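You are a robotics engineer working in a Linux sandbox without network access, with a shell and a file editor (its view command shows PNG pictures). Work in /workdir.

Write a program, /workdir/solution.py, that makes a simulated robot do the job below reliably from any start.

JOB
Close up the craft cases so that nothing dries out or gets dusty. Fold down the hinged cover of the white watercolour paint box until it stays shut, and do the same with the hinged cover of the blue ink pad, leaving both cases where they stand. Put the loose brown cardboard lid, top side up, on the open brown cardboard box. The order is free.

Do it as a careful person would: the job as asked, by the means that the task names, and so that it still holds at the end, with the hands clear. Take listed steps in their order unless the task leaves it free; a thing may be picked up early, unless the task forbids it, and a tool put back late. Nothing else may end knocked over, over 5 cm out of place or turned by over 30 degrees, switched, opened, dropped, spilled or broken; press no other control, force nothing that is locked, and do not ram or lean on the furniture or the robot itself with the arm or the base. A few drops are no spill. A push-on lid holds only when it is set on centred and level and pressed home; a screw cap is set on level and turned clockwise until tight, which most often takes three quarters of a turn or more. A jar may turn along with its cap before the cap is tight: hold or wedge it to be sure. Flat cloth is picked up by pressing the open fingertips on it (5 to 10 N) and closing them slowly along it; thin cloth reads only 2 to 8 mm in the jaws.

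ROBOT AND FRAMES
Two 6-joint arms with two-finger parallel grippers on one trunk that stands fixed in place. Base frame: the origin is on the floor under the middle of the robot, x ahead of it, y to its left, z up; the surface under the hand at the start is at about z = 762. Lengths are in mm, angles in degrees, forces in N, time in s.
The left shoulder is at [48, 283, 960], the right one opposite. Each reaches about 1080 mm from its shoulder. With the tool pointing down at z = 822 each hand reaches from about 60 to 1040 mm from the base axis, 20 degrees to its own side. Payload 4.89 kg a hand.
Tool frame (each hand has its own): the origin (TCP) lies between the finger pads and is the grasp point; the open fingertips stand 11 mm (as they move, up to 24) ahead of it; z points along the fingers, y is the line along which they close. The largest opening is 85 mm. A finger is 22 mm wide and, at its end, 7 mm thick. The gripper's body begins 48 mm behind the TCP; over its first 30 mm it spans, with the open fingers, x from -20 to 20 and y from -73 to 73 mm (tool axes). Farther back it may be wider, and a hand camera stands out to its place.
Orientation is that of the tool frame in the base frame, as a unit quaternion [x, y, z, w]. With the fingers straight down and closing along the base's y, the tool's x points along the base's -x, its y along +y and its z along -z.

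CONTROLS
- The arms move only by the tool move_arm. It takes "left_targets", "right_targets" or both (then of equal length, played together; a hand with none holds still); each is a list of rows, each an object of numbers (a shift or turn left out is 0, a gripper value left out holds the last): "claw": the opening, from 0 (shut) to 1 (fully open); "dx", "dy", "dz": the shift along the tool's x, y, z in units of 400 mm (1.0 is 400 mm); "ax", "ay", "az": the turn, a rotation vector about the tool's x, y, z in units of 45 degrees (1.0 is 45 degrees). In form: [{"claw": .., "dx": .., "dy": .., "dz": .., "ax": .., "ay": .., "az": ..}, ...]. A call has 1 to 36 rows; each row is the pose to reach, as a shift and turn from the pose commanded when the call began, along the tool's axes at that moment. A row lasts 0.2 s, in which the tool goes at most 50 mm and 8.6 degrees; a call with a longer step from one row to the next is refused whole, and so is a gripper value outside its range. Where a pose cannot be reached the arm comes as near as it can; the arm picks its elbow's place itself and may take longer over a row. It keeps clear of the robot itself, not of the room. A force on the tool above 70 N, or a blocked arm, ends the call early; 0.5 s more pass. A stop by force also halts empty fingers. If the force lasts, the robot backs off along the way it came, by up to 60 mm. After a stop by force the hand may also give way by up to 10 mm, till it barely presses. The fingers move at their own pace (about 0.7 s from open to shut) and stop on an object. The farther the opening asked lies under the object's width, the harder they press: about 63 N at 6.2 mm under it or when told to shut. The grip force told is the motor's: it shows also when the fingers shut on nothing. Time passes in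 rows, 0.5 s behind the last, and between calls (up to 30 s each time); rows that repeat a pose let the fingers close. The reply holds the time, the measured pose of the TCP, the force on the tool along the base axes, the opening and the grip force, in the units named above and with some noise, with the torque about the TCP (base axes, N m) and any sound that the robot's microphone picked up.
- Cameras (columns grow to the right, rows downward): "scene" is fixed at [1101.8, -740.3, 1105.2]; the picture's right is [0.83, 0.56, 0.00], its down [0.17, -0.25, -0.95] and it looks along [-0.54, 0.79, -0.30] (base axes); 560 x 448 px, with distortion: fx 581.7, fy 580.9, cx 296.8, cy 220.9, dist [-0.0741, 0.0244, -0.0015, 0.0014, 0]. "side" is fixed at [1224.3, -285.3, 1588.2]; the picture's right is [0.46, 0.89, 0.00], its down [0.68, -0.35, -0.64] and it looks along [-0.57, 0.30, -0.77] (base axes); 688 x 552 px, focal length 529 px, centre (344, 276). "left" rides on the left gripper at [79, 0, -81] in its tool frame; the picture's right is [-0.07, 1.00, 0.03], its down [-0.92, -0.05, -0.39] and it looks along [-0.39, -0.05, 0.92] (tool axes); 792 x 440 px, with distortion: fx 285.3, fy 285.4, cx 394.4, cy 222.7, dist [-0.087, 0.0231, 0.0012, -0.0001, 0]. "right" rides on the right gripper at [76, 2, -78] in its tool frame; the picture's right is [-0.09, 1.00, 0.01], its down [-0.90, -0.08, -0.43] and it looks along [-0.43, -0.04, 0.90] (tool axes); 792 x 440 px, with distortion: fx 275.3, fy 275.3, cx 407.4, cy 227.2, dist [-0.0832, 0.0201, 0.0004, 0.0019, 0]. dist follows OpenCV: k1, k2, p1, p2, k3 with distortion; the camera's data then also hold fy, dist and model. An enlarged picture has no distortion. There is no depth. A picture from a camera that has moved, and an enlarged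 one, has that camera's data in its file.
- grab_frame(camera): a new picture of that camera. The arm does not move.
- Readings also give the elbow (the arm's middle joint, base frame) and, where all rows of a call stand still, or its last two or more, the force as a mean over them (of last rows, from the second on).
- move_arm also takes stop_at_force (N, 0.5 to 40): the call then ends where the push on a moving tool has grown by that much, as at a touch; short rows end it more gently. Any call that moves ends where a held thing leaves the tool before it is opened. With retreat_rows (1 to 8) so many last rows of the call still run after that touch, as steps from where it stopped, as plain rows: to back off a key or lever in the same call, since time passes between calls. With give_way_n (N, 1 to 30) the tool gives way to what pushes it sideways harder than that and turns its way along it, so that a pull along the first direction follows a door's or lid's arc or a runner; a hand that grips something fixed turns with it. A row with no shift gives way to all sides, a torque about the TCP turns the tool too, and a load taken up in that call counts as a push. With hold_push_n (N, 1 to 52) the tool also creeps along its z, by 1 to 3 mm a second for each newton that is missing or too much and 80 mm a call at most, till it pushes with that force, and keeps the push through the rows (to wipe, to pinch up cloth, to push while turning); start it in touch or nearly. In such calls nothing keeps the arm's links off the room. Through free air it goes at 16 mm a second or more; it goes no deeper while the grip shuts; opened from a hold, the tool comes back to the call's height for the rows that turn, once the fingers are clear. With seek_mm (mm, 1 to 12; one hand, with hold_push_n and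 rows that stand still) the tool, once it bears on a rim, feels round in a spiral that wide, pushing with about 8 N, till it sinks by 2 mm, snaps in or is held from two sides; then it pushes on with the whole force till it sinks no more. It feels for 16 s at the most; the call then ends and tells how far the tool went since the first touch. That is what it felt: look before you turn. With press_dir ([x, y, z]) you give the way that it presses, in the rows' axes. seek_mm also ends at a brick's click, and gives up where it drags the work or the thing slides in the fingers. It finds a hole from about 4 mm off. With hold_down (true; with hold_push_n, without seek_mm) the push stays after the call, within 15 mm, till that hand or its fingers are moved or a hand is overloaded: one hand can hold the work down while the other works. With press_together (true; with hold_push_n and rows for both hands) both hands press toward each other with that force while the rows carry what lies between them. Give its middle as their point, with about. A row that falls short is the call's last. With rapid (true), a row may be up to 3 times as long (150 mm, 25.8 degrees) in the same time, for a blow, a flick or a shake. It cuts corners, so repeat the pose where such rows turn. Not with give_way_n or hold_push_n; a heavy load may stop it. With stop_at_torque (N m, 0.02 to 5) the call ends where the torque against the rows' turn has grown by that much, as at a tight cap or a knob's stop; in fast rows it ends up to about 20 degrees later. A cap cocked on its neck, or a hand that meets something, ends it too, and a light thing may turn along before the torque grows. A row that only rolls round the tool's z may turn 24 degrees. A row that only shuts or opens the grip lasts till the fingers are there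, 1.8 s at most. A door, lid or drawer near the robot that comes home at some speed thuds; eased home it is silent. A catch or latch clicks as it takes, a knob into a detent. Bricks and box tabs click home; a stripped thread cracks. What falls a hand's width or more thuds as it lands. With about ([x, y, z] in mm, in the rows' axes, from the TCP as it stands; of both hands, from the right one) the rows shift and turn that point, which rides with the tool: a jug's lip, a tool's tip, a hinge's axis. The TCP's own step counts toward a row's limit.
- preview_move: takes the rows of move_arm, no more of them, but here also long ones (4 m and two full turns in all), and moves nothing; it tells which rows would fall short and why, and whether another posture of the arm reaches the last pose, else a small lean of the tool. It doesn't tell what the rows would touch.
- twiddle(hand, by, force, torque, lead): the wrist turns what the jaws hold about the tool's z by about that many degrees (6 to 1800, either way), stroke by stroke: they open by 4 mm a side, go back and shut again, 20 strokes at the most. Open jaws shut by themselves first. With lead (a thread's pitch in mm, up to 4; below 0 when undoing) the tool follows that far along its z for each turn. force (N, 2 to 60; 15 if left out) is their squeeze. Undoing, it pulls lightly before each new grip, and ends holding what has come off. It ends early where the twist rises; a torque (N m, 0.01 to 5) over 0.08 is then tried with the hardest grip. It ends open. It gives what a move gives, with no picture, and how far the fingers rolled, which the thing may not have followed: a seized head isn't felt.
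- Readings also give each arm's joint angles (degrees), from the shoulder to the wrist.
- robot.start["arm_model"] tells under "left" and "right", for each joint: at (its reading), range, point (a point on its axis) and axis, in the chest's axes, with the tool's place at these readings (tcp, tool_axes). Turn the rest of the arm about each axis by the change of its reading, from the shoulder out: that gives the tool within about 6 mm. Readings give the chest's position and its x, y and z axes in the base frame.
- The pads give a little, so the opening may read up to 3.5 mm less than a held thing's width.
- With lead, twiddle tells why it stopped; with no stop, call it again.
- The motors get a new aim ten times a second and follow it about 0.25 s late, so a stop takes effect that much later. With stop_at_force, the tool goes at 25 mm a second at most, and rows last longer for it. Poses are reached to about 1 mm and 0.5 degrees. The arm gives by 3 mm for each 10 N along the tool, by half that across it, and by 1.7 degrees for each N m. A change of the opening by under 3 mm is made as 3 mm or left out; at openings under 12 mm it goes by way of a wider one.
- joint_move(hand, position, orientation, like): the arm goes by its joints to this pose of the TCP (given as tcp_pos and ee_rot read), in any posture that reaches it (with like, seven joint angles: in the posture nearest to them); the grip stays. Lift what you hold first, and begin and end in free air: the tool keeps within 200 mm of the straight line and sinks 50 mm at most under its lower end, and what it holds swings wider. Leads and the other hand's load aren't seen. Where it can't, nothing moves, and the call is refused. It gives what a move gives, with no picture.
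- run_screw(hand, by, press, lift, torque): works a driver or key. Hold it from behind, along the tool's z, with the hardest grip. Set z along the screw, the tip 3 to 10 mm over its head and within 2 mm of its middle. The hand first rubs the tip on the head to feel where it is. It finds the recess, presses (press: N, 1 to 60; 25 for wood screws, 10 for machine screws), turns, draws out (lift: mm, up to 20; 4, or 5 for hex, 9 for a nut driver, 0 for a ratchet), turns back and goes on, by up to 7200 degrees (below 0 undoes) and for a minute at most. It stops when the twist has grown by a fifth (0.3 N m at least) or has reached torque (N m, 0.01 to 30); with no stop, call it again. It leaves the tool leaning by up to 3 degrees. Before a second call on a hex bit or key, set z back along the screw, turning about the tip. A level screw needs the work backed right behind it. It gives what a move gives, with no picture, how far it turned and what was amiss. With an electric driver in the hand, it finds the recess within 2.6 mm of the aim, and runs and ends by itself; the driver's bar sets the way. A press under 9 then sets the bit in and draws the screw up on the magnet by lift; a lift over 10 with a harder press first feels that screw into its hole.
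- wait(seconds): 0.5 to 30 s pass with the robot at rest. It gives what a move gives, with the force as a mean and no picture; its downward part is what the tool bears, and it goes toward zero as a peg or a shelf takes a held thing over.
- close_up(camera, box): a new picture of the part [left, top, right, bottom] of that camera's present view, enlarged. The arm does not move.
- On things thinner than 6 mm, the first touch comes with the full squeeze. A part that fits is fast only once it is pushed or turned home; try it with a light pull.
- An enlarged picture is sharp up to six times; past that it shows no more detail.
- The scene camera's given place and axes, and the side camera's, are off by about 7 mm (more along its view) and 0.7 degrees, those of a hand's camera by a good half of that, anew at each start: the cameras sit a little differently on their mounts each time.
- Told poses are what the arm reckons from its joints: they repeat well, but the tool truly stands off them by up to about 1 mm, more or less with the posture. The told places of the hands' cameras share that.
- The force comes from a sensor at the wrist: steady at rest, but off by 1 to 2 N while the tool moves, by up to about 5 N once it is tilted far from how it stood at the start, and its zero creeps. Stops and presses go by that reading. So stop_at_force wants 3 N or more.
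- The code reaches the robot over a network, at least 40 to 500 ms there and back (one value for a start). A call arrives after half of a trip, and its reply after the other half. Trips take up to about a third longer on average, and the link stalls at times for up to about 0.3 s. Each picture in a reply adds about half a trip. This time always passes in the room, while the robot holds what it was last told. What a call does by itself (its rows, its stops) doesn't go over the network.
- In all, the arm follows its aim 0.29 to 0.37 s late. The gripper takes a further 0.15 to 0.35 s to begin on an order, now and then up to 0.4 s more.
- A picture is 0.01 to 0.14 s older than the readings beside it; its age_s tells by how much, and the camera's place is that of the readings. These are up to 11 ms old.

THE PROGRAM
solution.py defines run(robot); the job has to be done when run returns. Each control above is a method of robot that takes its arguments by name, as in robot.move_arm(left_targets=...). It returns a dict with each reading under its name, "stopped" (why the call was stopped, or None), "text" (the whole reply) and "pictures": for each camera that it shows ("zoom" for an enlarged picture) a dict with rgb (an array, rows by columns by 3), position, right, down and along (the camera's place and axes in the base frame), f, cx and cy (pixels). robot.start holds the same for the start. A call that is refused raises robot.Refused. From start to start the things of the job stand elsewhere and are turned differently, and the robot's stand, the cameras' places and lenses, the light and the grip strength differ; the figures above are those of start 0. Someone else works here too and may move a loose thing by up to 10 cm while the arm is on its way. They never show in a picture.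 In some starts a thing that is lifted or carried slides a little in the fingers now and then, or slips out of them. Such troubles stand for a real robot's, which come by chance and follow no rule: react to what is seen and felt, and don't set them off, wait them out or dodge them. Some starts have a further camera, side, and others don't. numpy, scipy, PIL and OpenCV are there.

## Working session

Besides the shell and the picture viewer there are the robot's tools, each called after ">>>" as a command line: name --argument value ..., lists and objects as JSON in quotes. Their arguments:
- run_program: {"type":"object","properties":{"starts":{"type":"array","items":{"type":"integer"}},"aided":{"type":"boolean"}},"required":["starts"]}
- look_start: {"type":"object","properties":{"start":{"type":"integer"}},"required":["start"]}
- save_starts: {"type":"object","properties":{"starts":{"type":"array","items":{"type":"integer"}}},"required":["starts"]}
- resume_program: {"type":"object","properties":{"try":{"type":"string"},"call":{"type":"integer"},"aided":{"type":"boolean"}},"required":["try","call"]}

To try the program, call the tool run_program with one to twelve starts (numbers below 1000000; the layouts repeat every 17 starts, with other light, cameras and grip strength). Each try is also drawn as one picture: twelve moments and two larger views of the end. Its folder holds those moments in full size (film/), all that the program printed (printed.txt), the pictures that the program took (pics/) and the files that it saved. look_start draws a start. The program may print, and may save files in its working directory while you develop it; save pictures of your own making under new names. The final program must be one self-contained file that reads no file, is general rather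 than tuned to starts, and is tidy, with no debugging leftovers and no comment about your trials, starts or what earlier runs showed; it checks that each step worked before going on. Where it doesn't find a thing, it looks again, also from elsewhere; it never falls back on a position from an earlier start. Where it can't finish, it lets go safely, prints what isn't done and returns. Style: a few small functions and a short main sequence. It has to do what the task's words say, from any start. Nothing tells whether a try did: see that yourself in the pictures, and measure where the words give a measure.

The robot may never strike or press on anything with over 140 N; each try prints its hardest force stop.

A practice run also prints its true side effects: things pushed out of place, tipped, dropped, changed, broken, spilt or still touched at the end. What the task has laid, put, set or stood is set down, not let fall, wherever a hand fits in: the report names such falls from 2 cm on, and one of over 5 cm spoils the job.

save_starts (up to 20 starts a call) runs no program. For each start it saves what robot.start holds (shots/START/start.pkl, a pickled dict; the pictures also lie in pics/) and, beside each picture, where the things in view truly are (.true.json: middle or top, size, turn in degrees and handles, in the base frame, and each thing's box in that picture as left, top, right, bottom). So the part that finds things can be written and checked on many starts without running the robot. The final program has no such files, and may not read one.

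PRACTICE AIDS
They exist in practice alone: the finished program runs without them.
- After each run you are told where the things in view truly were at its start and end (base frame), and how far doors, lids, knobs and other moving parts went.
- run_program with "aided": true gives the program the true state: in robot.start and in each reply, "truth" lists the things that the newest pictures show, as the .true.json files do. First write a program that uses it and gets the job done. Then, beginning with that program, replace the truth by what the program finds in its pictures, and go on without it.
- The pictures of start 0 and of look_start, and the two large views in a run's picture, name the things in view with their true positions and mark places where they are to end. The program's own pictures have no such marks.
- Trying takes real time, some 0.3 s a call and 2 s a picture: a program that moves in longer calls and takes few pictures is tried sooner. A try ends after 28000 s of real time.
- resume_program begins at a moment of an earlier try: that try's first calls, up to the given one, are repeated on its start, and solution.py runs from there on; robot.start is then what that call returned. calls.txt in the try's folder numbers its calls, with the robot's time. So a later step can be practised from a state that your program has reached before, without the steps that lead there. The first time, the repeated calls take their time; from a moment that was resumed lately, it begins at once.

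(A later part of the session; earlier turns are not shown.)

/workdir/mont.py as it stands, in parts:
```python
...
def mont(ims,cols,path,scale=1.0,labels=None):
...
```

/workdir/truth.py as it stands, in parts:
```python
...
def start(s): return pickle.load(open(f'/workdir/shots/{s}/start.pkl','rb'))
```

View /workdir/v/side.jpg

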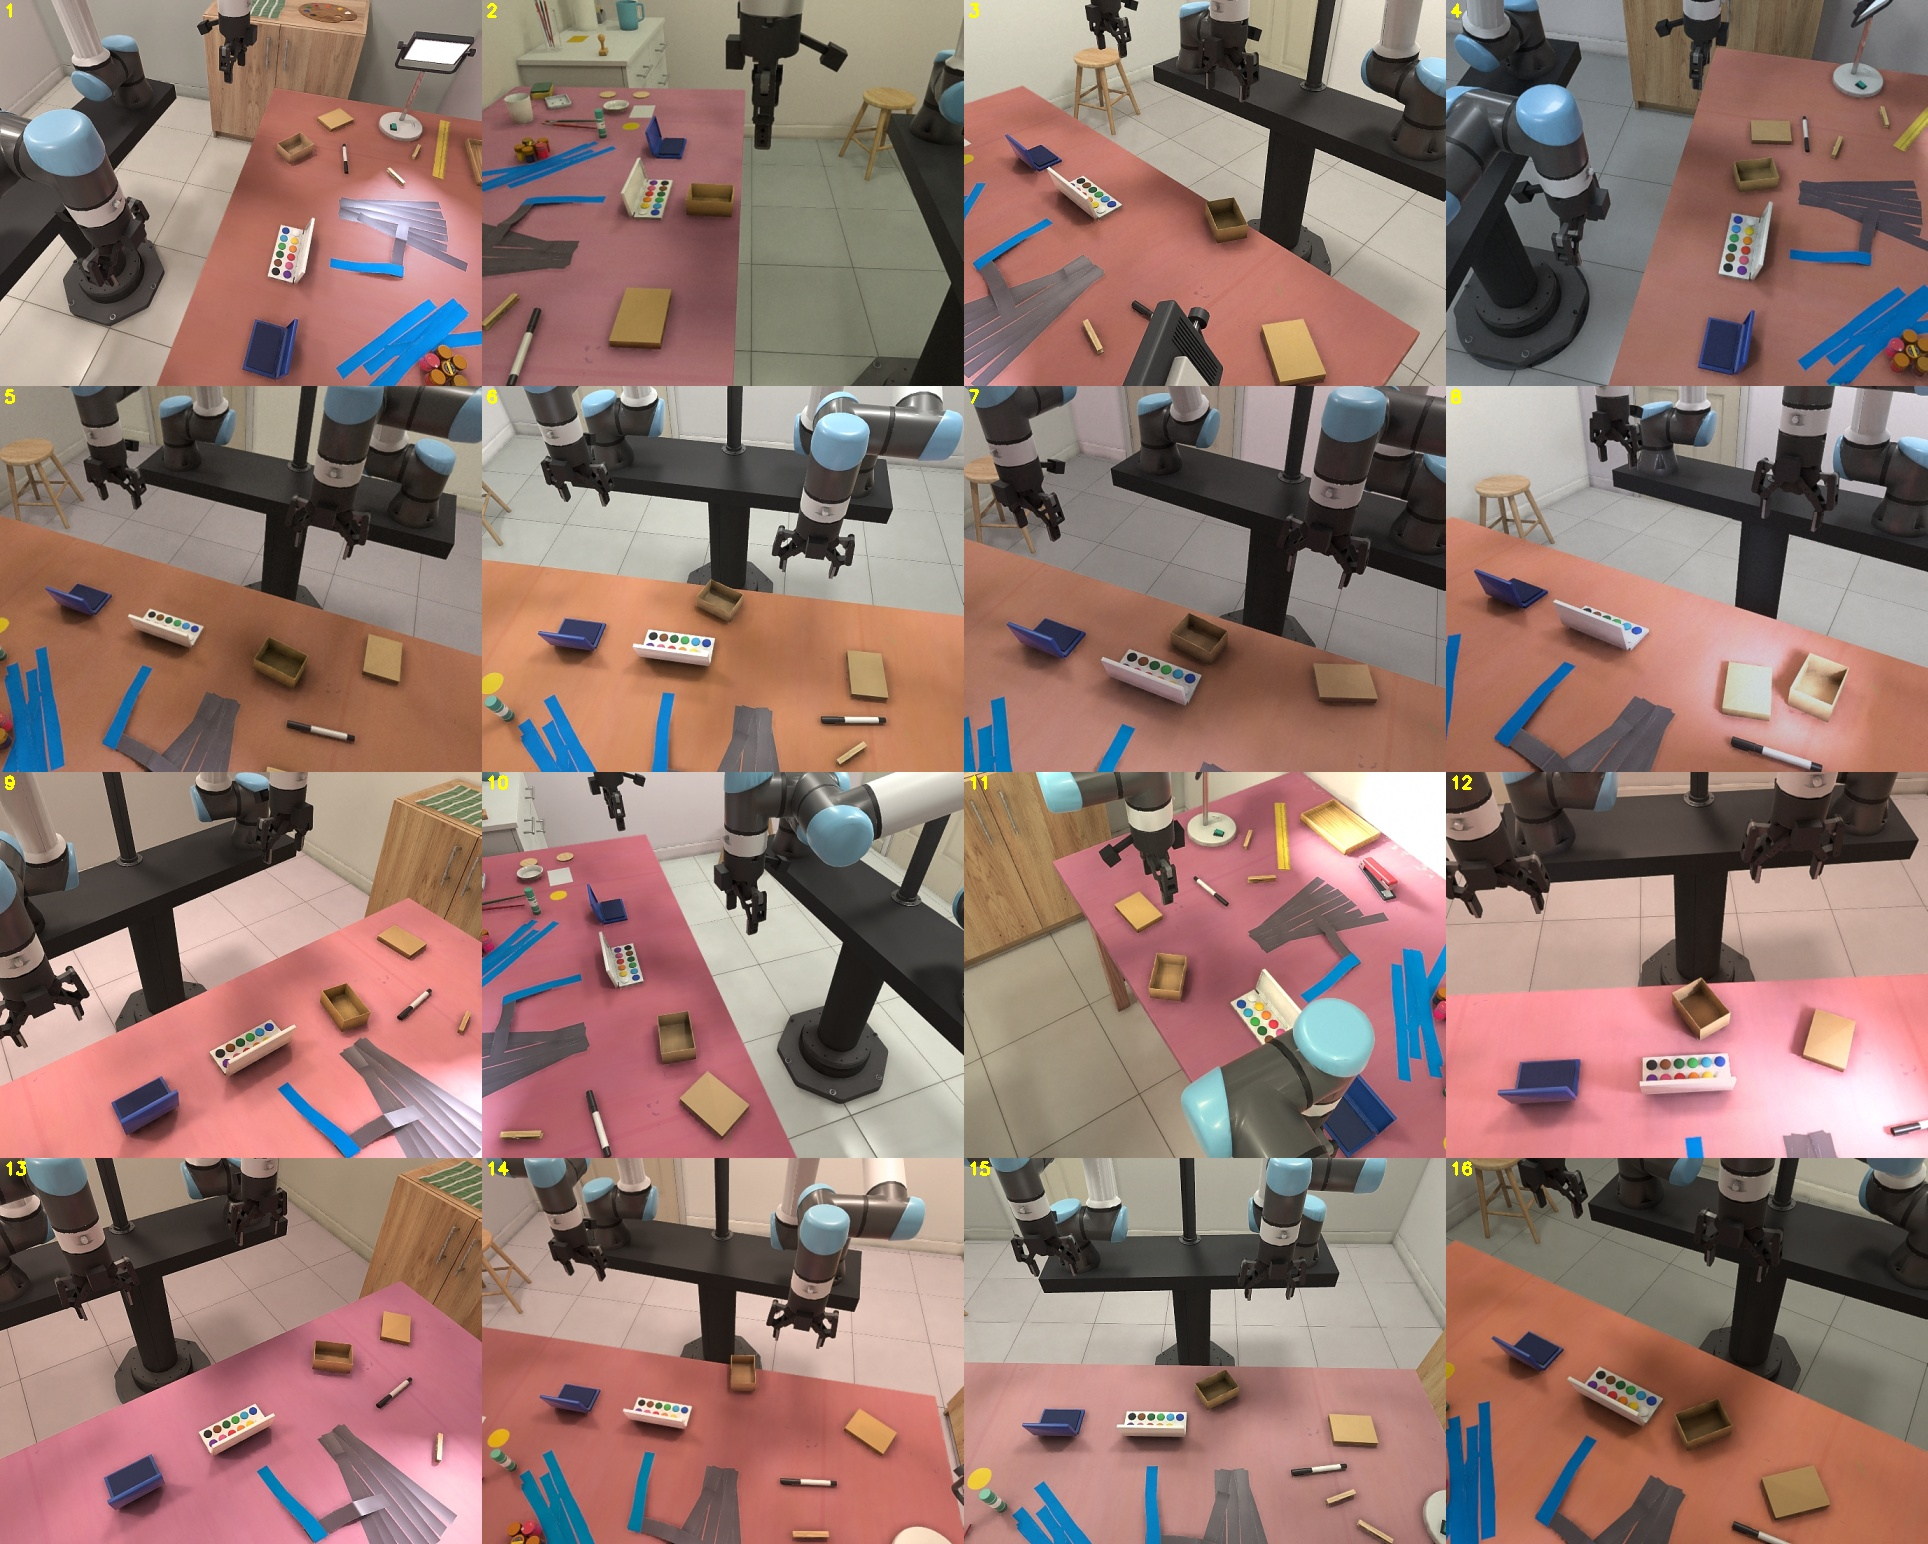

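View /workdir/v/left.jpg

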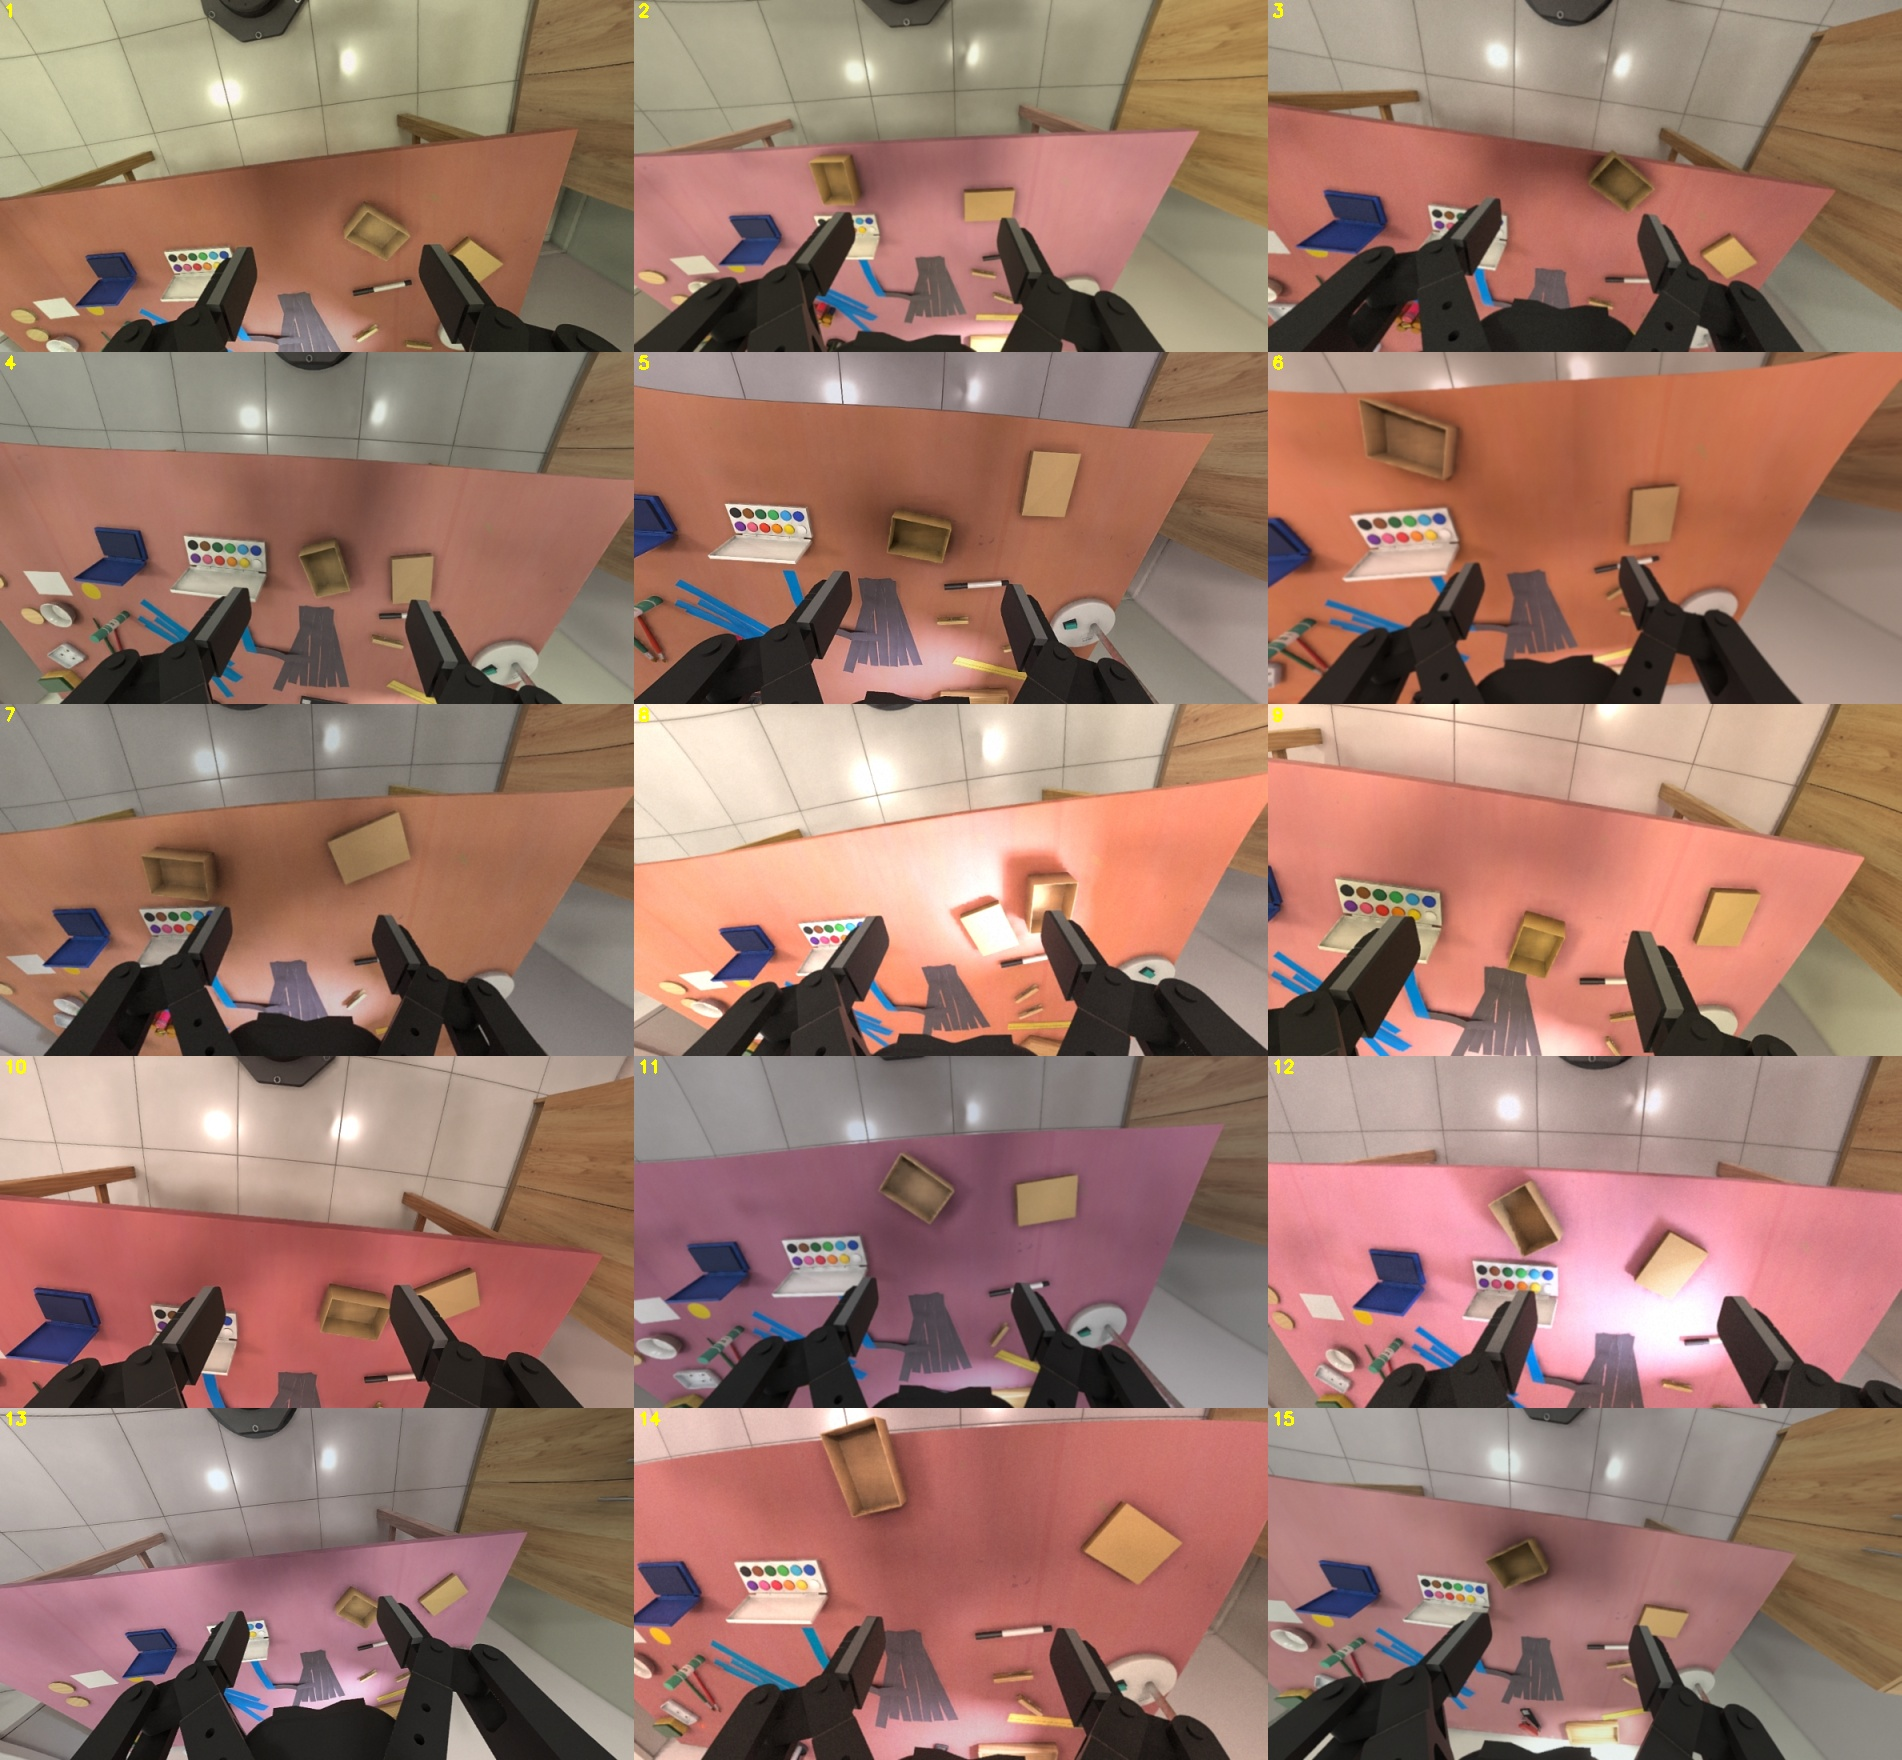

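```bash
cd /workdir; cat > base.py <<'E'
import numpy as np, cv2, pickle
from scipy.spatial.transform import Rotation as Rot

DOWN = np.diag([-1.0, 1.0, -1.0])
def tool(yaw=0.0, pitch=0.0):
    return Rot.from_euler('z', yaw, degrees=True).as_matrix() @ Rot.from_euler('y', pitch, degrees=True).as_matrix() @ DOWN

class Arm:
    def __init__(s, robot, side):
        s.robot, s.side, s.r = robot, side, robot.start
    @property
    def p(s): return np.array(s.r[s.side + '_tcp_pos'], float)
    @property
    def R(s): return Rot.from_quat(s.r[s.side + '_ee_rot']).as_matrix()
    @property
    def F(s): return np.array(s.r[s.side + '_contact_force'], float)
    def path(s, poses, step=45.0, turn=8.0, claw=None, **kw):
        p0, R0 = s.p, s.R
        pts = []
        for p, R in poses:
            R = R0 if R is None else R
            p = np.array(p, float)
            rv = Rot.from_matrix(R0.T @ R).as_rotvec()
            n = max(1, int(np.ceil(max(np.linalg.norm(p - p0) / step, np.degrees(np.linalg.norm(rv)) / turn))))
            for k in range(1, n + 1):
                pts.append((p0 + (p - p0) * k / n, R0 @ Rot.from_rotvec(rv * k / n).as_matrix()))
            p0, R0 = p, R
        for i in range(0, len(pts), 36):
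            p0, R0 = s.p, s.R
            rows = []
            for p, R in pts[i:i + 36]:
                d = R0.T @ (p - p0) / 400
                a = Rot.from_matrix(R0.T @ R).as_rotvec(degrees=True) / 45
                row = dict(zip(('dx', 'dy', 'dz', 'ax', 'ay', 'az'), map(float, [*d, *a])))
                if claw is not None: row['claw'] = claw
                rows.append(row)
            s.r = s.robot.move_arm(**{s.side + '_targets': rows}, **kw)
            if s.r['stopped']: break
        return s.r
    def go(s, p, R=None, **kw): return s.path([(p, R)], **kw)

def project(cam, P):
    P = np.asarray(P, float) - cam['position']
    z = P @ cam['along']; x = P @ cam['right'] / z; y = P @ cam['down'] / z
    if cam.get('dist') is not None:
        k1, k2, p1, p2, k3 = cam['dist']; r2 = x * x + y * y
        g = 1 + r2 * (k1 + r2 * (k2 + r2 * k3))
        x, y = x * g + 2 * p1 * x * y + p2 * (r2 + 2 * x * x), y * g + p1 * (r2 + 2 * y * y) + 2 * p2 * x * y
    return np.stack([cam['f'] * x + cam['cx'], cam.get('fy', cam['f']) * y + cam['cy']], -1)
E
cat base.py > solution.py; cat >> solution.py <<'E'

def zoom(robot, name, cam, P, r):
    u = project(cam, P); d = (np.array(P) - cam['position']) @ cam['along']; h = r * cam['f'] / d
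    H, W = cam['rgb'].shape[:2]
    box = [int(max(0, u[0] - h)), int(max(0, u[1] - h)), int(min(W, u[0] + h)), int(min(H, u[1] + h))]
    r = robot.close_up(camera=name, box=box)
    z = r['pictures']['zoom']
    print(name, box, list(r), {k: (v if k != 'rgb' else v.shape) for k, v in z.items()}, r['text'])
    return z

def run(robot):
    T = {t['name']: t for t in robot.start['truth']}
    L, R = Arm(robot, 'left'), Arm(robot, 'right')
    for n in ['ink pad', 'paint box', 'gift box', 'gift box lid']:
        zoom(robot, 'scene', robot.start['pictures']['scene'], np.array(T[n]['centre']) + [0, 0, 20], 90)
    for a, n in [(R, 'ink pad'), (R, 'paint box'), (L, 'gift box lid'), (L, 'gift box')]:
        c = np.array(T[n]['centre'])
        if n == 'gift box': R.go([600, -380, 1000], tool())
        r = a.go(c + [20, 0, 130], tool())
        print(list(r), list(r['pictures']), r['text'])
        cam = r['pictures'][a.side]
        zoom(robot, a.side, cam, c + [10, 0, 20], 100)
        if a is R:
            r = a.go(c + [10, -120, 60], tool(90, 0))
            print(r['text'])
            zoom(robot, a.side, r['pictures'][a.side], c + [10, -50, 20], 70)
            a.go(a.p + [0, 0, 100])
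E
```

```text
(no output)
```

>>> run_program --starts '[0]' --aided true

```text
start 0: the program crashed; ended at 3 s after 5 calls; force stops 0; side effects: none; picture: runs/002_start0/film.png
truly, at the start (base frame, mm): gift box lid middle [810.0, 427.0, 770.0], turned -83.0 degrees; gift box middle [818.0, 57.0, 782.0], turned -8.0 degrees; ink pad lid middle [832.0, -368.0, 805.0], turned to 100.2 degrees (shut 0.0, open 180.0); paint box lid middle [850.0, -119.0, 803.0], turned to 100.5 degrees (shut 0.0, open 180.0); ink pad middle [786.0, -364.0, 769.0], turned -95.0 degrees; pen cap middle [959.0, 229.0, 768.0], turned -176.0 degrees; felt pen middle [955.0, 283.0, 769.0], turned -176.0 degrees; paint box middle [806.0, -115.0, 768.0], turned -95.0 degrees
truly, at the end (base frame, mm): gift box lid middle [810.0, 427.0, 770.0], turned -83.0 degrees; gift box middle [818.0, 57.0, 782.0], turned -8.0 degrees; ink pad lid middle [832.0, -368.0, 805.0], turned to 100.2 degrees (shut 0.0, open 180.0); paint box lid middle [850.0, -119.0, 803.0], turned to 100.5 degrees (shut 0.0, open 180.0); ink pad middle [786.0, -364.0, 769.0], turned -95.0 degrees; glue cap middle [997.0, -452.0, 836.0], turned -95.0 degrees; glue stick middle [997.0, -452.0, 805.0], turned -95.0 degrees; paper circle middle [926.0, -526.0, 763.0], its own corners [[908.0, -506.0, 763.0], [905.0, -544.0, 763.0], [943.0, -547.0, 763.0], [946.0, -509.0, 763.0]], 100% lying open; glue stick knob middle [997.0, -452.0, 768.0], turned to -0.0 degrees (shut 0.0, open 360.0); paint box middle [806.0, -115.0, 768.0], turned -95.0 degrees; paper strip middle [1059.0, -282.0, 763.0], its own corners [[1160.0, -172.0, 763.0], [941.0, -373.0, 763.0], [957.0, -393.0, 763.0],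 [1177.0, -191.0, 764.0]], 100% lying open; paper slip middle [906.0, -645.0, 763.0], its own corners [[870.0, -592.0, 763.0], [868.0, -697.0, 763.0], [942.0, -698.0, 763.0], [944.0, -593.0, 763.0]], 100% lying open; paper strip middle [1106.0, -306.0, 763.0], its own corners [[1195.0, -186.0, 765.0], [997.0, -408.0, 764.0], [1016.0, -426.0, 763.0], [1215.0, -205.0, 763.0]], 100% lying open; jar cap middle [1131.0, -329.0, 797.0], turned -95.0 degrees; jar cap middle [1137.0, -359.0, 797.0], turned -95.0 degrees; paint jar middle [1131.0, -329.0, 782.0], turned -95.0 degrees
truly, parts that move: ink pad lid turns from 0 (shut) to 180 (open) degrees: 100.2 at the start, 100.2 to 100.2 on the way, 100.2 at the end; paint box lid turns from 0 (shut) to 180 (open) degrees: 100.5 at the start, 100.5 to 100.5 on the way, 100.5 at the end; glue stick knob turns from 0 (shut) to 360 (open) degrees: -0 at the start, -0 to -0 on the way, -0 at the end
cx': 16.2, 'cy': -22.5, 'age_s': 0.041, 'rgb': (445, 560, 3)} 3.14 times; it has an f, cx and cy of its own
scene [379, 191, 499, 311] ['stopped', 'text', '3.67 times; it has an f, cx and cy of its own', 'truth', 'pictures'] {'position': array([1101.8, -740.3, 1105.2]), 'right': array([0.8262, 0.5633, 0.    ]), 'down': array([ 0.1675, -0.2456, -0.9548]), 'along': array([-0.5379,  0.7889, -0.2973]), 'f': 2136.3, 'cx': -245.9, 'cy': 110.3, 'age_s': 0.028, 'rgb': (445, 560, 3)} 3.67 times; it has an f, cx and cy of its own
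scene [457, 159, 546, 248] ['stopped', 'text', '4.94 times; it has an f, cx and cy of its own', 'truth', 'pictures'] {'position': array([1101.8, -740.3, 1105.2]), 'right': array([0.8262, 0.5633, 0.    ]), 'down': array([ 0.1675, -0.2456, -0.9548]), 'along': array([-0.5379,  0.7889, -0.2973]), 'f': 2873.2, 'cx': -740.4, 'cy': 308.9, 'age_s': 0.024, 'rgb': (445, 560, 3)} 4.94 times; it has an f, cx and cy of its own
['stopped', 'text', 'time', 'left_tcp_pos', 'left_ee_rot', 'left_contact_force', 'left_moment', 'left_opening', 'left_finger_force', 'left_joint angles', 'left_elbow', 'right_tcp_pos', 'right_ee_rot', 'right_contact_force', 'right_moment', 'right_opening', 'right_finger_force', 'right_joint angles', 'right_elbow', "right joints allow a turn about the tool's z of", 'chest position', 'chest axes', 'truth', 'pictures'] [] time: 3.2
left_tcp_pos: [646.3, 234.4, 1033.3]
left_ee_rot: [0.0, 1.0, 0.0, 0.001]
left_contact_force: [-0.2, -0.1, 0.0]
left_moment: [0.0, -0.03, 0.0]
left_opening: 85.2
left_finger_force: 0.0
left_joint angles: [5.0, 16.3, 0.0, 87.4, 103.8, 90.0, 4.9]
left_elbow: [178.0, 403.0, 1368.2]
right_tcp_pos: [805.2, -364.2, 899.8]
right_ee_rot: [0.002, 1.0, 0.001, 0.002]
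right_contact_force: [0.0, 0.0, 0.3]
right_moment: [0.01, 0.0, -0.01]
right_opening: 85.2
right_finger_force: 0.2
right_joint angles: [-6.1, 39.6, 0.0, 72.3, 112.1, 89.9, -5.9]
right_elbow: [330.1, -442.0, 1288.0]
right joints allow a turn about the tool's z of: [180.0, -170.0]
chest position: [-0.0, -0.0, 959.9]
chest axes: [[1.0, 0.0001, 0.0001], [-0.0001, 1.0, 0.0], [-0.0001, 0.0, 1.0]]
Traceback (most recent call last):
  File "solution.py", line 70, in run
    cam = r['pictures'][a.side]
          ~~~~~~~~~~~~~^^^^^^^^
KeyError: 'right'
```

```bash
cd /workdir; sed -i "s/cam = r\['pictures'\]\[a.side\]/cam = robot.grab_frame(camera=a.side)['pictures'][a.side]/; s/zoom(robot, a.side, r\['pictures'\]\[a.side\]/zoom(robot, a.side, robot.grab_frame(camera=a.side)['pictures'][a.side]/" solution.py
```

```text
(no output)
```

>>> run_program --starts '[0]' --aided true

```text
start 0: the program ran to its end; ended at 28 s after 25 calls; force stops 0; side effects: none; picture: runs/003_start0/film.png
truly, at the start (base frame, mm): gift box lid middle [810.0, 427.0, 770.0], turned -83.0 degrees; gift box middle [818.0, 57.0, 782.0], turned -8.0 degrees; ink pad lid middle [832.0, -368.0, 805.0], turned to 100.2 degrees (shut 0.0, open 180.0); paint box lid middle [850.0, -119.0, 803.0], turned to 100.5 degrees (shut 0.0, open 180.0); ink pad middle [786.0, -364.0, 769.0], turned -95.0 degrees; pen cap middle [959.0, 229.0, 768.0], turned -176.0 degrees; felt pen middle [955.0, 283.0, 769.0], turned -176.0 degrees; paint box middle [806.0, -115.0, 768.0], turned -95.0 degrees
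truly, at the end (base frame, mm): gift box lid middle [810.0, 427.0, 770.0], turned -83.0 degrees; gift box middle [818.0, 57.0, 782.0], turned -8.0 degrees; ink pad lid middle [832.0, -368.0, 805.0], turned to 100.2 degrees (shut 0.0, open 180.0); paint box lid middle [850.0, -119.0, 803.0], turned to 100.5 degrees (shut 0.0, open 180.0); paint box middle [806.0, -115.0, 768.0], turned -95.0 degrees; pen cap middle [959.0, 229.0, 768.0], turned -176.0 degrees; peg's sprung half middle [1037.0, 210.0, 774.0], turned to -0.0 degrees (shut 0.0, open 14.0); paper strip middle [1084.0, 21.0, 763.0], its own corners [[1232.0, -3.0, 764.0], [944.0, 70.0, 765.0], [937.0, 44.0, 764.0], [1224.0, -28.0, 764.0]], 100% lying open; clothes peg middle [1041.0, 216.0, 767.0], turned -123.0 degrees; paper strip middle [1088.0, 30.0, 763.0], its own corners [[1237.0, 28.0, 765.0], [941.0, 55.0, 763.0], [939.0, 29.0, 764.0], [1235.0, 7.0, 765.0]], 100% lying open; paper strip middle [1093.0, 84.0, 763.0], its own corners [[1242.0, 81.0, 764.0], [946.0, 110.0, 764.0], [944.0, 84.0, 764.0], [1240.0, 58.0, 763.0]], 100% lying open; paper strip middle [1088.0, 95.0, 763.0], its own corners [[1234.0, 113.0, 764.0], [939.0, 99.0, 764.0], [941.0, 73.0, 765.0], [1238.0, 86.0, 763.0]], 100% lying open; paper strip middle [1091.0, 58.0, 763.0], its own corners [[1240.0, 57.0, 764.0], [944.0, 83.0, 764.0], [942.0, 58.0, 763.0], [1237.0, 31.0, 763.0]], 100% lying open; folded paper strip middle [1029.0, -116.0, 766.0], its own corners [[920.0, -134.0, 763.0], [1074.0, -126.0, 765.0], [1108.0, -95.0, 766.0], [921.0, -106.0, 763.0]], 94% lying open; ink pad middle [786.0, -364.0, 769.0], turned -95.0 degrees; paper strip middle [1089.0, 112.0, 763.0], its own corners [[1232.0, 149.0, 764.0], [943.0,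 102.0, 763.0], [947.0, 76.0, 763.0], [1236.0, 123.0, 763.0]], 100% lying open
truly, parts that move: ink pad lid turns from 0 (shut) to 180 (open) degrees: 100.2 at the start, 100.2 to 100.2 on the way, 100.2 at the end; paint box lid turns from 0 (shut) to 180 (open) degrees: 100.5 at the start, 100.5 to 100.5 on the way, 100.5 at the end; glue stick knob turns from 0 (shut) to 360 (open) degrees: -0 at the start, -0 to -0 on the way, -0 at the end; lamp switch turns from -12 (shut) to 12 (open) degrees: 12 at the start, 12 to 12 on the way, 12 at the end; peg's sprung half turns from 0 (shut) to 14 (open) degrees: -0 at the start, -0 to -0 on the way, -0 at the end; peg's sprung half turns from 0 (shut) to 14 (open) degrees: -0 at the start, -0 to -0 on the way, -0 at the end; peg's sprung half turns from 0 (shut) to 14 (open) degrees: -0 at the start, -0 to -0 on the way, -0 at the end
 [345.2, 465.9, 1272.1]
right_tcp_pos: [815.4, -233.9, 928.5]
right_ee_rot: [-0.707, 0.707, 0.0, 0.0]
right_contact_force: [0.1, -0.8, 0.2]
right_moment: [0.1, 0.01, -0.02]
right_opening: 85.2
right_finger_force: 0.1
right_joint angles: [3.9, 42.7, 0.0, 62.5, 105.1, 90.0, -86.1]
right_elbow: [347.0, -393.0, 1273.0]
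left joints allow a turn about the tool's z of: [160.0, -180.0]
chest position: [-0.0, -0.1, 959.9]
chest axes: [[1.0, 0.0, 0.0002], [0.0, 1.0, 0.0001], [-0.0002, -0.0001, 1.0]]
left [265, 64, 545, 344] ['stopped', 'text', '1.51 times; it has an f, cx and cy of its own', 'truth', 'pictures'] {'position': array([751.1, 428.7, 982.6]), 'right': array([ 0.0678,  0.9973, -0.0287]), 'down': array([ 0.9174, -0.0509,  0.3948]), 'along': array([ 0.3922, -0.0531, -0.9183]), 'f': 429.7, 'cx': 378.6, 'cy': 251.3, 'age_s': 0.033, 'rgb': (441, 792, 3)} 1.51 times; it has an f, cx and cy of its own
['stopped', 'text', 'time', 'left_tcp_pos', 'left_ee_rot', 'left_contact_force', 'left_moment', 'left_opening', 'left_finger_force', 'left_joint angles', 'left_elbow', 'right_tcp_pos', 'right_ee_rot', 'right_contact_force', 'right_moment', 'right_opening', 'right_finger_force', 'right_joint angles', 'right_elbow', "left joints allow a turn about the tool's z of", 'chest position', 'chest axes', 'truth', 'pictures'] [] time: 27.4
left_tcp_pos: [838.7, 57.9, 910.8]
left_ee_rot: [0.0, 1.0, 0.0, 0.001]
left_contact_force: [-0.2, 0.4, 0.0]
left_moment: [-0.06, 0.0, -0.01]
left_opening: 85.2
left_finger_force: 0.1
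left_joint angles: [16.0, 57.4, 0.0, 38.0, 95.4, 90.0, 15.9]
left_elbow: [402.1, 314.9, 1189.0]
right_tcp_pos: [599.5, -380.2, 999.7]
right_ee_rot: [-0.004, 1.0, -0.003, 0.002]
right_contact_force: [-0.1, -0.5, -0.1]
right_moment: [0.08, -0.02, -0.01]
right_opening: 85.2
right_finger_force: 0.0
right_joint angles: [-10.0, 7.7, 0.0, 103.2, 111.2, 90.3, -10.4]
right_elbow: [117.0, -423.0, 1381.1]
left joints allow a turn about the tool's z of: [190.0, -160.0]
chest position: [0.1, -0.0, 959.9]
chest axes: [[1.0, 0.0, 0.0], [0.0, 1.0, 0.0], [0.0, 0.0, 1.0]]
left [264, 63, 545, 344] ['stopped', 'text', '1.50 times; it has an f, cx and cy of its own', 'truth', 'pictures'] {'position': array([760. ,  59.8, 994.2]), 'right': array([ 0.068 ,  0.9973, -0.0284]), 'down': array([ 0.917 , -0.0513,  0.3955]), 'along': array([ 0.3929, -0.0529, -0.9181]), 'f': 428.2, 'cx': 379.4, 'cy': 252.0, 'age_s': 0.018, 'rgb': (441, 792, 3)} 1.50 times; it has an f, cx and cy of its own
```

```bash
cd /workdir; ls runs/003_start0 runs/003_start0/pics; cat runs/003_start0/calls.txt | cut -c1-200; python3 -c "
import glob,cv2; from mont import *
f=sorted(glob.glob('runs/003_start0/pics/*zoom*.png'))
mont([cv2.imread(x)[:,:,::-1] for x in f[:4]],2,'v/a.jpg')
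mont([cv2.imread(x)[:,:,::-1] for x in f[4:]],2,'v/b.jpg')"
```

```text
runs/003_start0:
calls.txt
film
film.png
pics
printed.txt
solution.py

runs/003_start0/pics:
000_left.json
000_left.png
000_right.json
000_right.png
000_scene.json
000_scene.png
000_side.json
000_side.png
001_zoom.json
001_zoom.png
002_zoom.json
002_zoom.png
003_zoom.json
003_zoom.png
004_zoom.json
004_zoom.png
006_right.json
006_right.png
007_zoom.json
007_zoom.png
010_right.json
010_right.png
011_zoom.json
011_zoom.png
015_right.json
015_right.png
016_zoom.json
016_zoom.png
018_right.json
018_right.png
019_zoom.json
019_zoom.png
023_left.json
023_left.png
024_zoom.json
024_zoom.png
028_left.json
028_left.png
029_zoom.json
029_zoom.png
1 0.1 s close_up
2 0.2 s close_up
3 0.3 s close_up
4 0.5 s close_up
5 3.2 s move_arm
6 3.3 s grab_frame
7 3.4 s close_up
8 7.3 s move_arm
9 7.4 s grab_frame
10 7.5 s close_up
11 8.9 s move_arm
12 12.8 s move_arm
13 13.0 s grab_frame
14 13.2 s close_up
15 17.1 s move_arm
16 17.2 s grab_frame
17 17.3 s close_up
18 18.7 s move_arm
19 20.8 s move_arm
20 20.9 s grab_frame
21 21.0 s close_up
22 24.1 s move_arm
23 27.4 s move_arm
24 27.5 s grab_frame
25 27.6 s close_up
```

View /workdir/v/a.jpg

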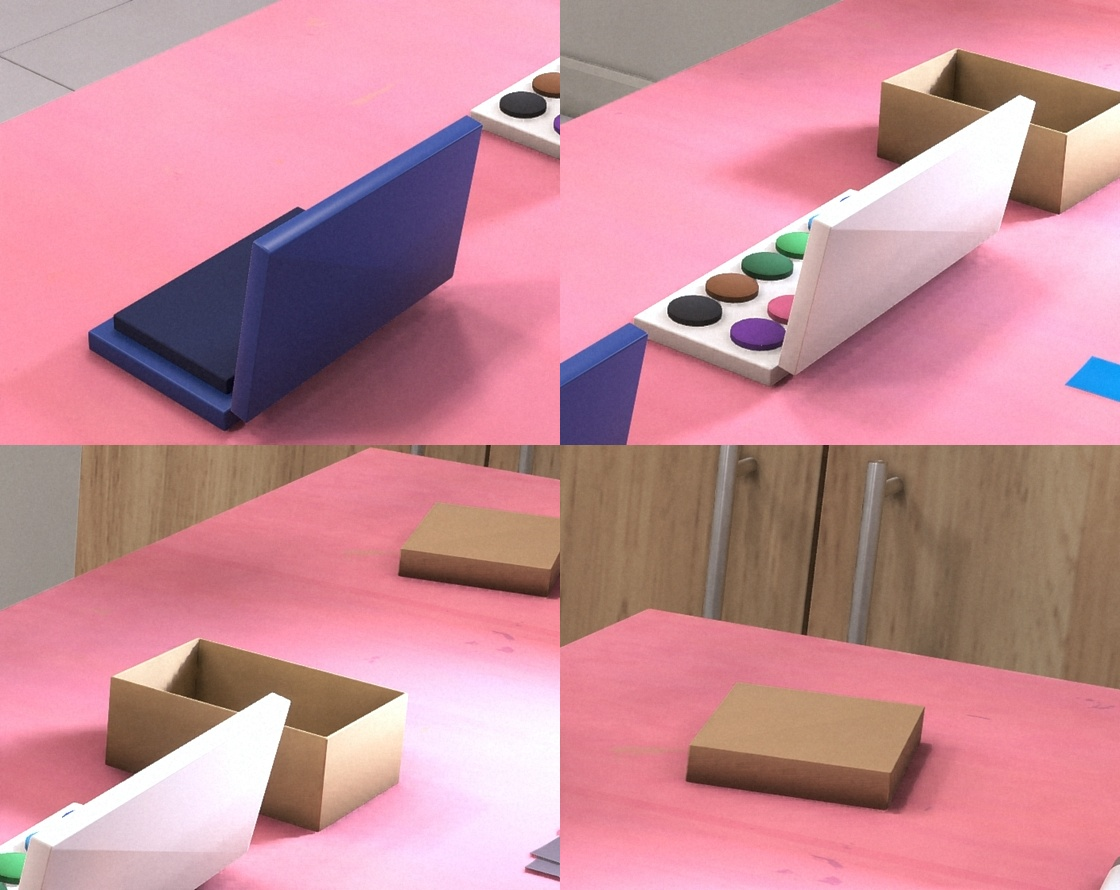

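View /workdir/v/b.jpg

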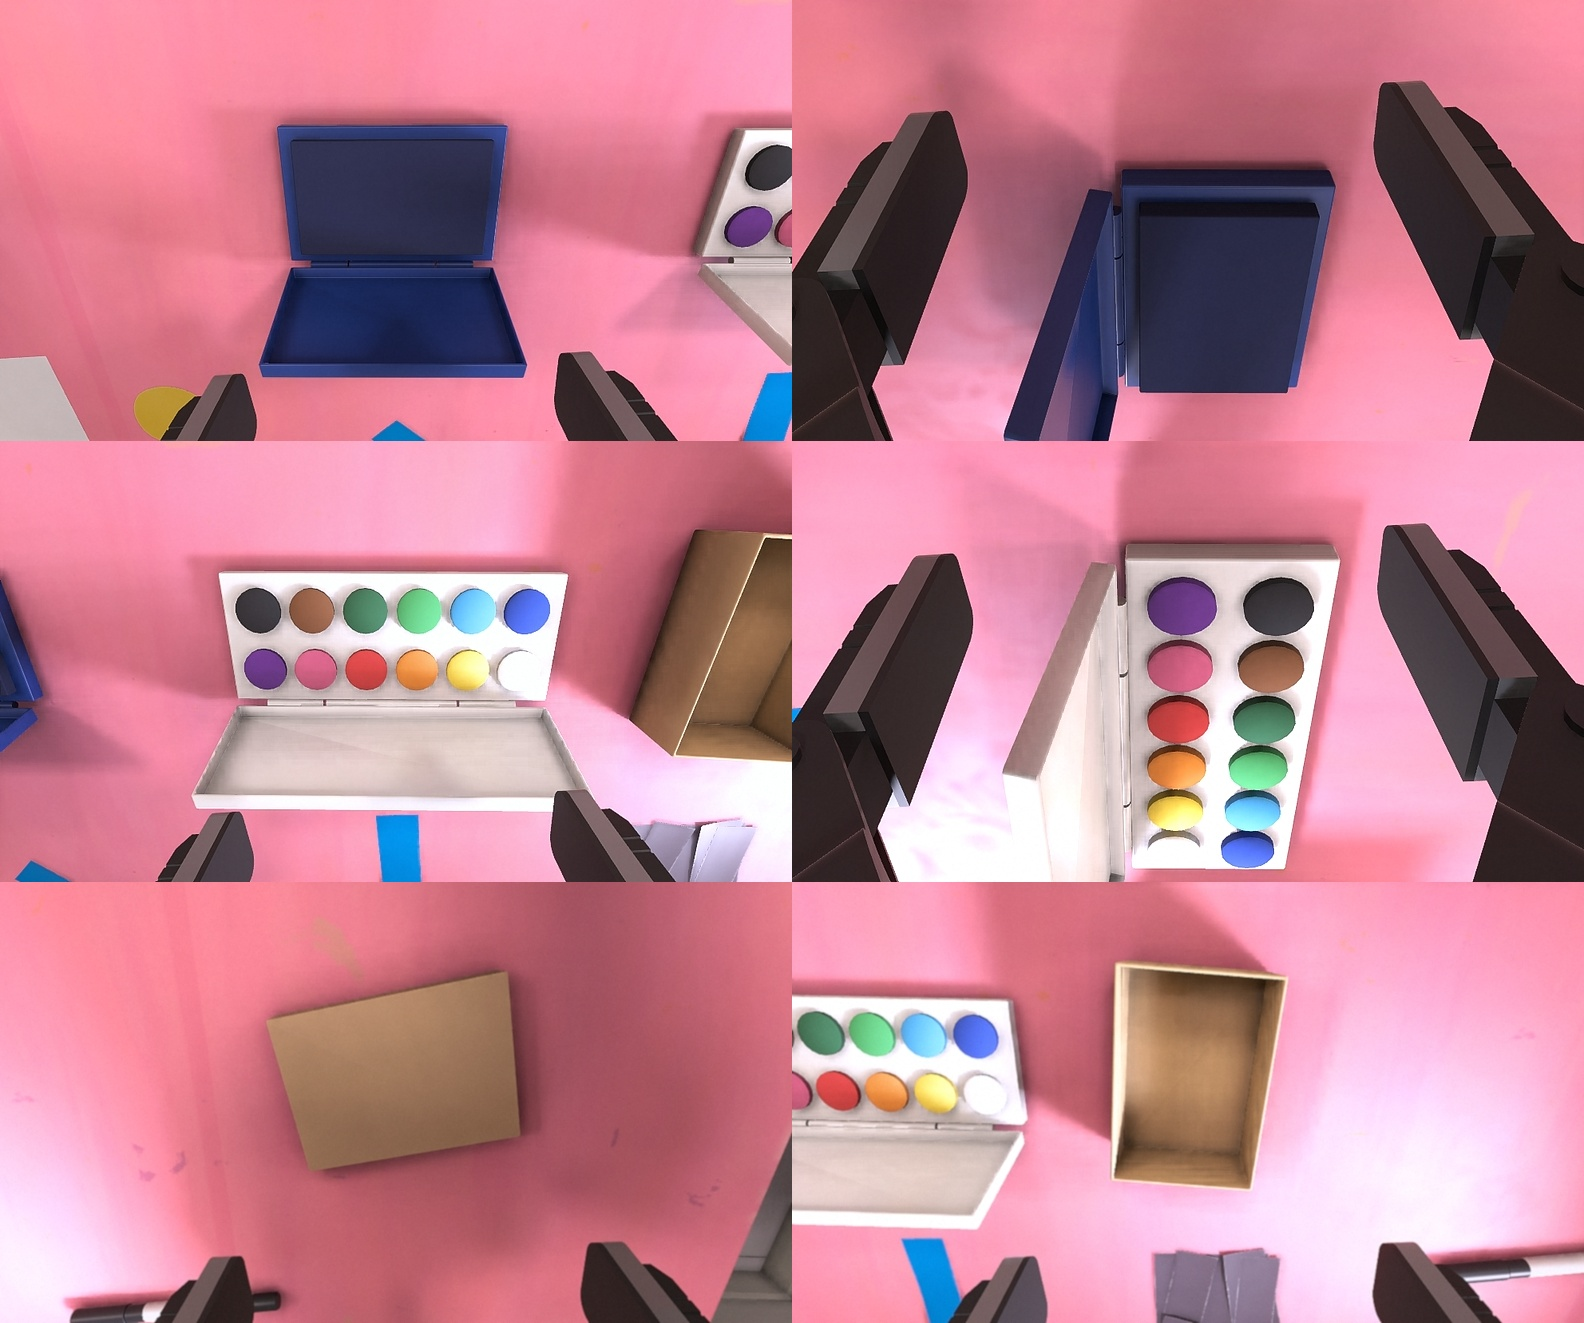

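```bash
cd /workdir; cat base.py > solution.py; cat >> solution.py <<'E'

def say(a, tag):
    r = a.r; s = a.side
    known = ('stopped','text','time','truth','pictures','chest position','chest axes')
    extra = {k: v for k, v in r.items() if k not in known and not k.startswith(('left','right'))}
    T = {t['name']: t for t in r.get('truth', [])}
    print(tag, r['time'], a.p, 'F', a.F, 'open', r[s+'_opening'], r[s+'_finger_force'], r['stopped'], extra)

def zoom(robot, name, P, r):
    cam = robot.start['pictures'][name]
    u = project(cam, P); d = (np.array(P) - cam['position']) @ cam['along']; h = r * cam['f'] / d
    H, W = cam['rgb'].shape[:2]
    box = [int(max(0, u[0] - h)), int(max(0, u[1] - h)), int(min(W, u[0] + h)), int(min(H, u[1] + h))]
    r = robot.close_up(camera=name, box=box)
    return {t['name']: t for t in r.get('truth', [])}

def run(robot):
    T = {t['name']: t for t in robot.start['truth']}
    L, R = Arm(robot, 'left'), Arm(robot, 'right')
    Z = np.array([0, 0, 1.])
    for n in ['ink pad', 'paint box']:
        t = T[n + ' lid']; piv = np.array(t['pivot']); ax = np.array(t['axis']); u = np.cross(ax, Z); u /= np.linalg.norm(u)
        Rr = tool(np.degrees(np.arctan2(u[1], u[0])))
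        D = T[n]['size'][1]
        def at(th, r=D - 14):
            th = np.radians(th)
            return piv + r * (-np.cos(th) * u + np.sin(th) * Z) + 8 * (np.sin(th) * u + np.cos(th) * Z) + 11 * u + 22 * Z
        p0 = at(90) + 30 * u
        R.path([(p0 + 60 * Z, Rr), (p0, Rr)], claw=0.3); say(R, 'behind')
        for ths in [(90,), (80, 70), (60, 50), (40, 30), (20, 10), (5,)]:
            R.path([(at(th), Rr) for th in ths], step=6, stop_at_force=8); say(R, ths)
            S = zoom(robot, 'scene', piv + 30 * Z, 80); print('    ', S[n]['centre'], S[n]['yaw'], S[n]['tilt'], S[n + ' lid']['now'])
        for f in (4, 10, 20):
            R.go(at(0) - 12 * Z, Rr, step=2, stop_at_force=f); say(R, ('press', f))
            S = zoom(robot, 'scene', piv + 30 * Z, 80); print('    ', S[n]['centre'], S[n]['yaw'], S[n]['tilt'], S[n + ' lid']['now'])
            R.go(at(0) + 20 * Z, Rr); say(R, 'up')
            S = zoom(robot, 'scene', piv + 30 * Z, 80); print('    ', S[n]['centre'], S[n]['yaw'], S[n]['tilt'], S[n + ' lid']['now'])
        R.go(R.p + 100 * Z)
    R.go([600, -380, 1000], tool())
    lid, box = T['gift box lid'], T['gift box']
    c = np.array(lid['centre']); c[2] = lid['foot_top_z'][0] + 11 + 6
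    Rl = tool(lid['yaw'])
    L.go(c + 60 * Z, Rl); say(L, 'above')
    L.go(c + 25 * Z, Rl); say(L, 'above')
    robot.grab_frame(camera='left')
    L.go(c, Rl, step=5, stop_at_force=5); say(L, 'down')
    robot.grab_frame(camera='left')
    L.path([(L.p, None)] * 3, claw=76 / 85); say(L, 'grip')
    robot.grab_frame(camera='left')
    print(zoom(robot, 'scene', c, 80)['gift box lid'])
    L.go(c + 80 * Z, Rl, step=20); say(L, 'lift')
    robot.grab_frame(camera='left')
    print(zoom(robot, 'scene', c + 80 * Z, 80)['gift box lid'])
    b = np.array(box['centre']); b[2] = c[2] + 40; Rb = tool(box['yaw'])
    L.go(b + 40 * Z, Rb); say(L, 'over')
    L.go(b + 10 * Z, Rb); say(L, 'over')
    robot.grab_frame(camera='left')
    print(zoom(robot, 'scene', b, 80)['gift box lid'])
    L.go(b - 20 * Z, Rb, step=2, stop_at_force=4); say(L, 'set')
    robot.grab_frame(camera='left')
    print(zoom(robot, 'scene', b, 80)['gift box lid'])
    L.path([(L.p, None)] * 3, claw=1); say(L, 'open')
    L.go(b + 100 * Z, Rb, step=20); say(L, 'away')
    robot.grab_frame(camera='left')
    print(zoom(robot, 'scene', b, 80)['gift box lid'])
E
```

```text
(no output)
```

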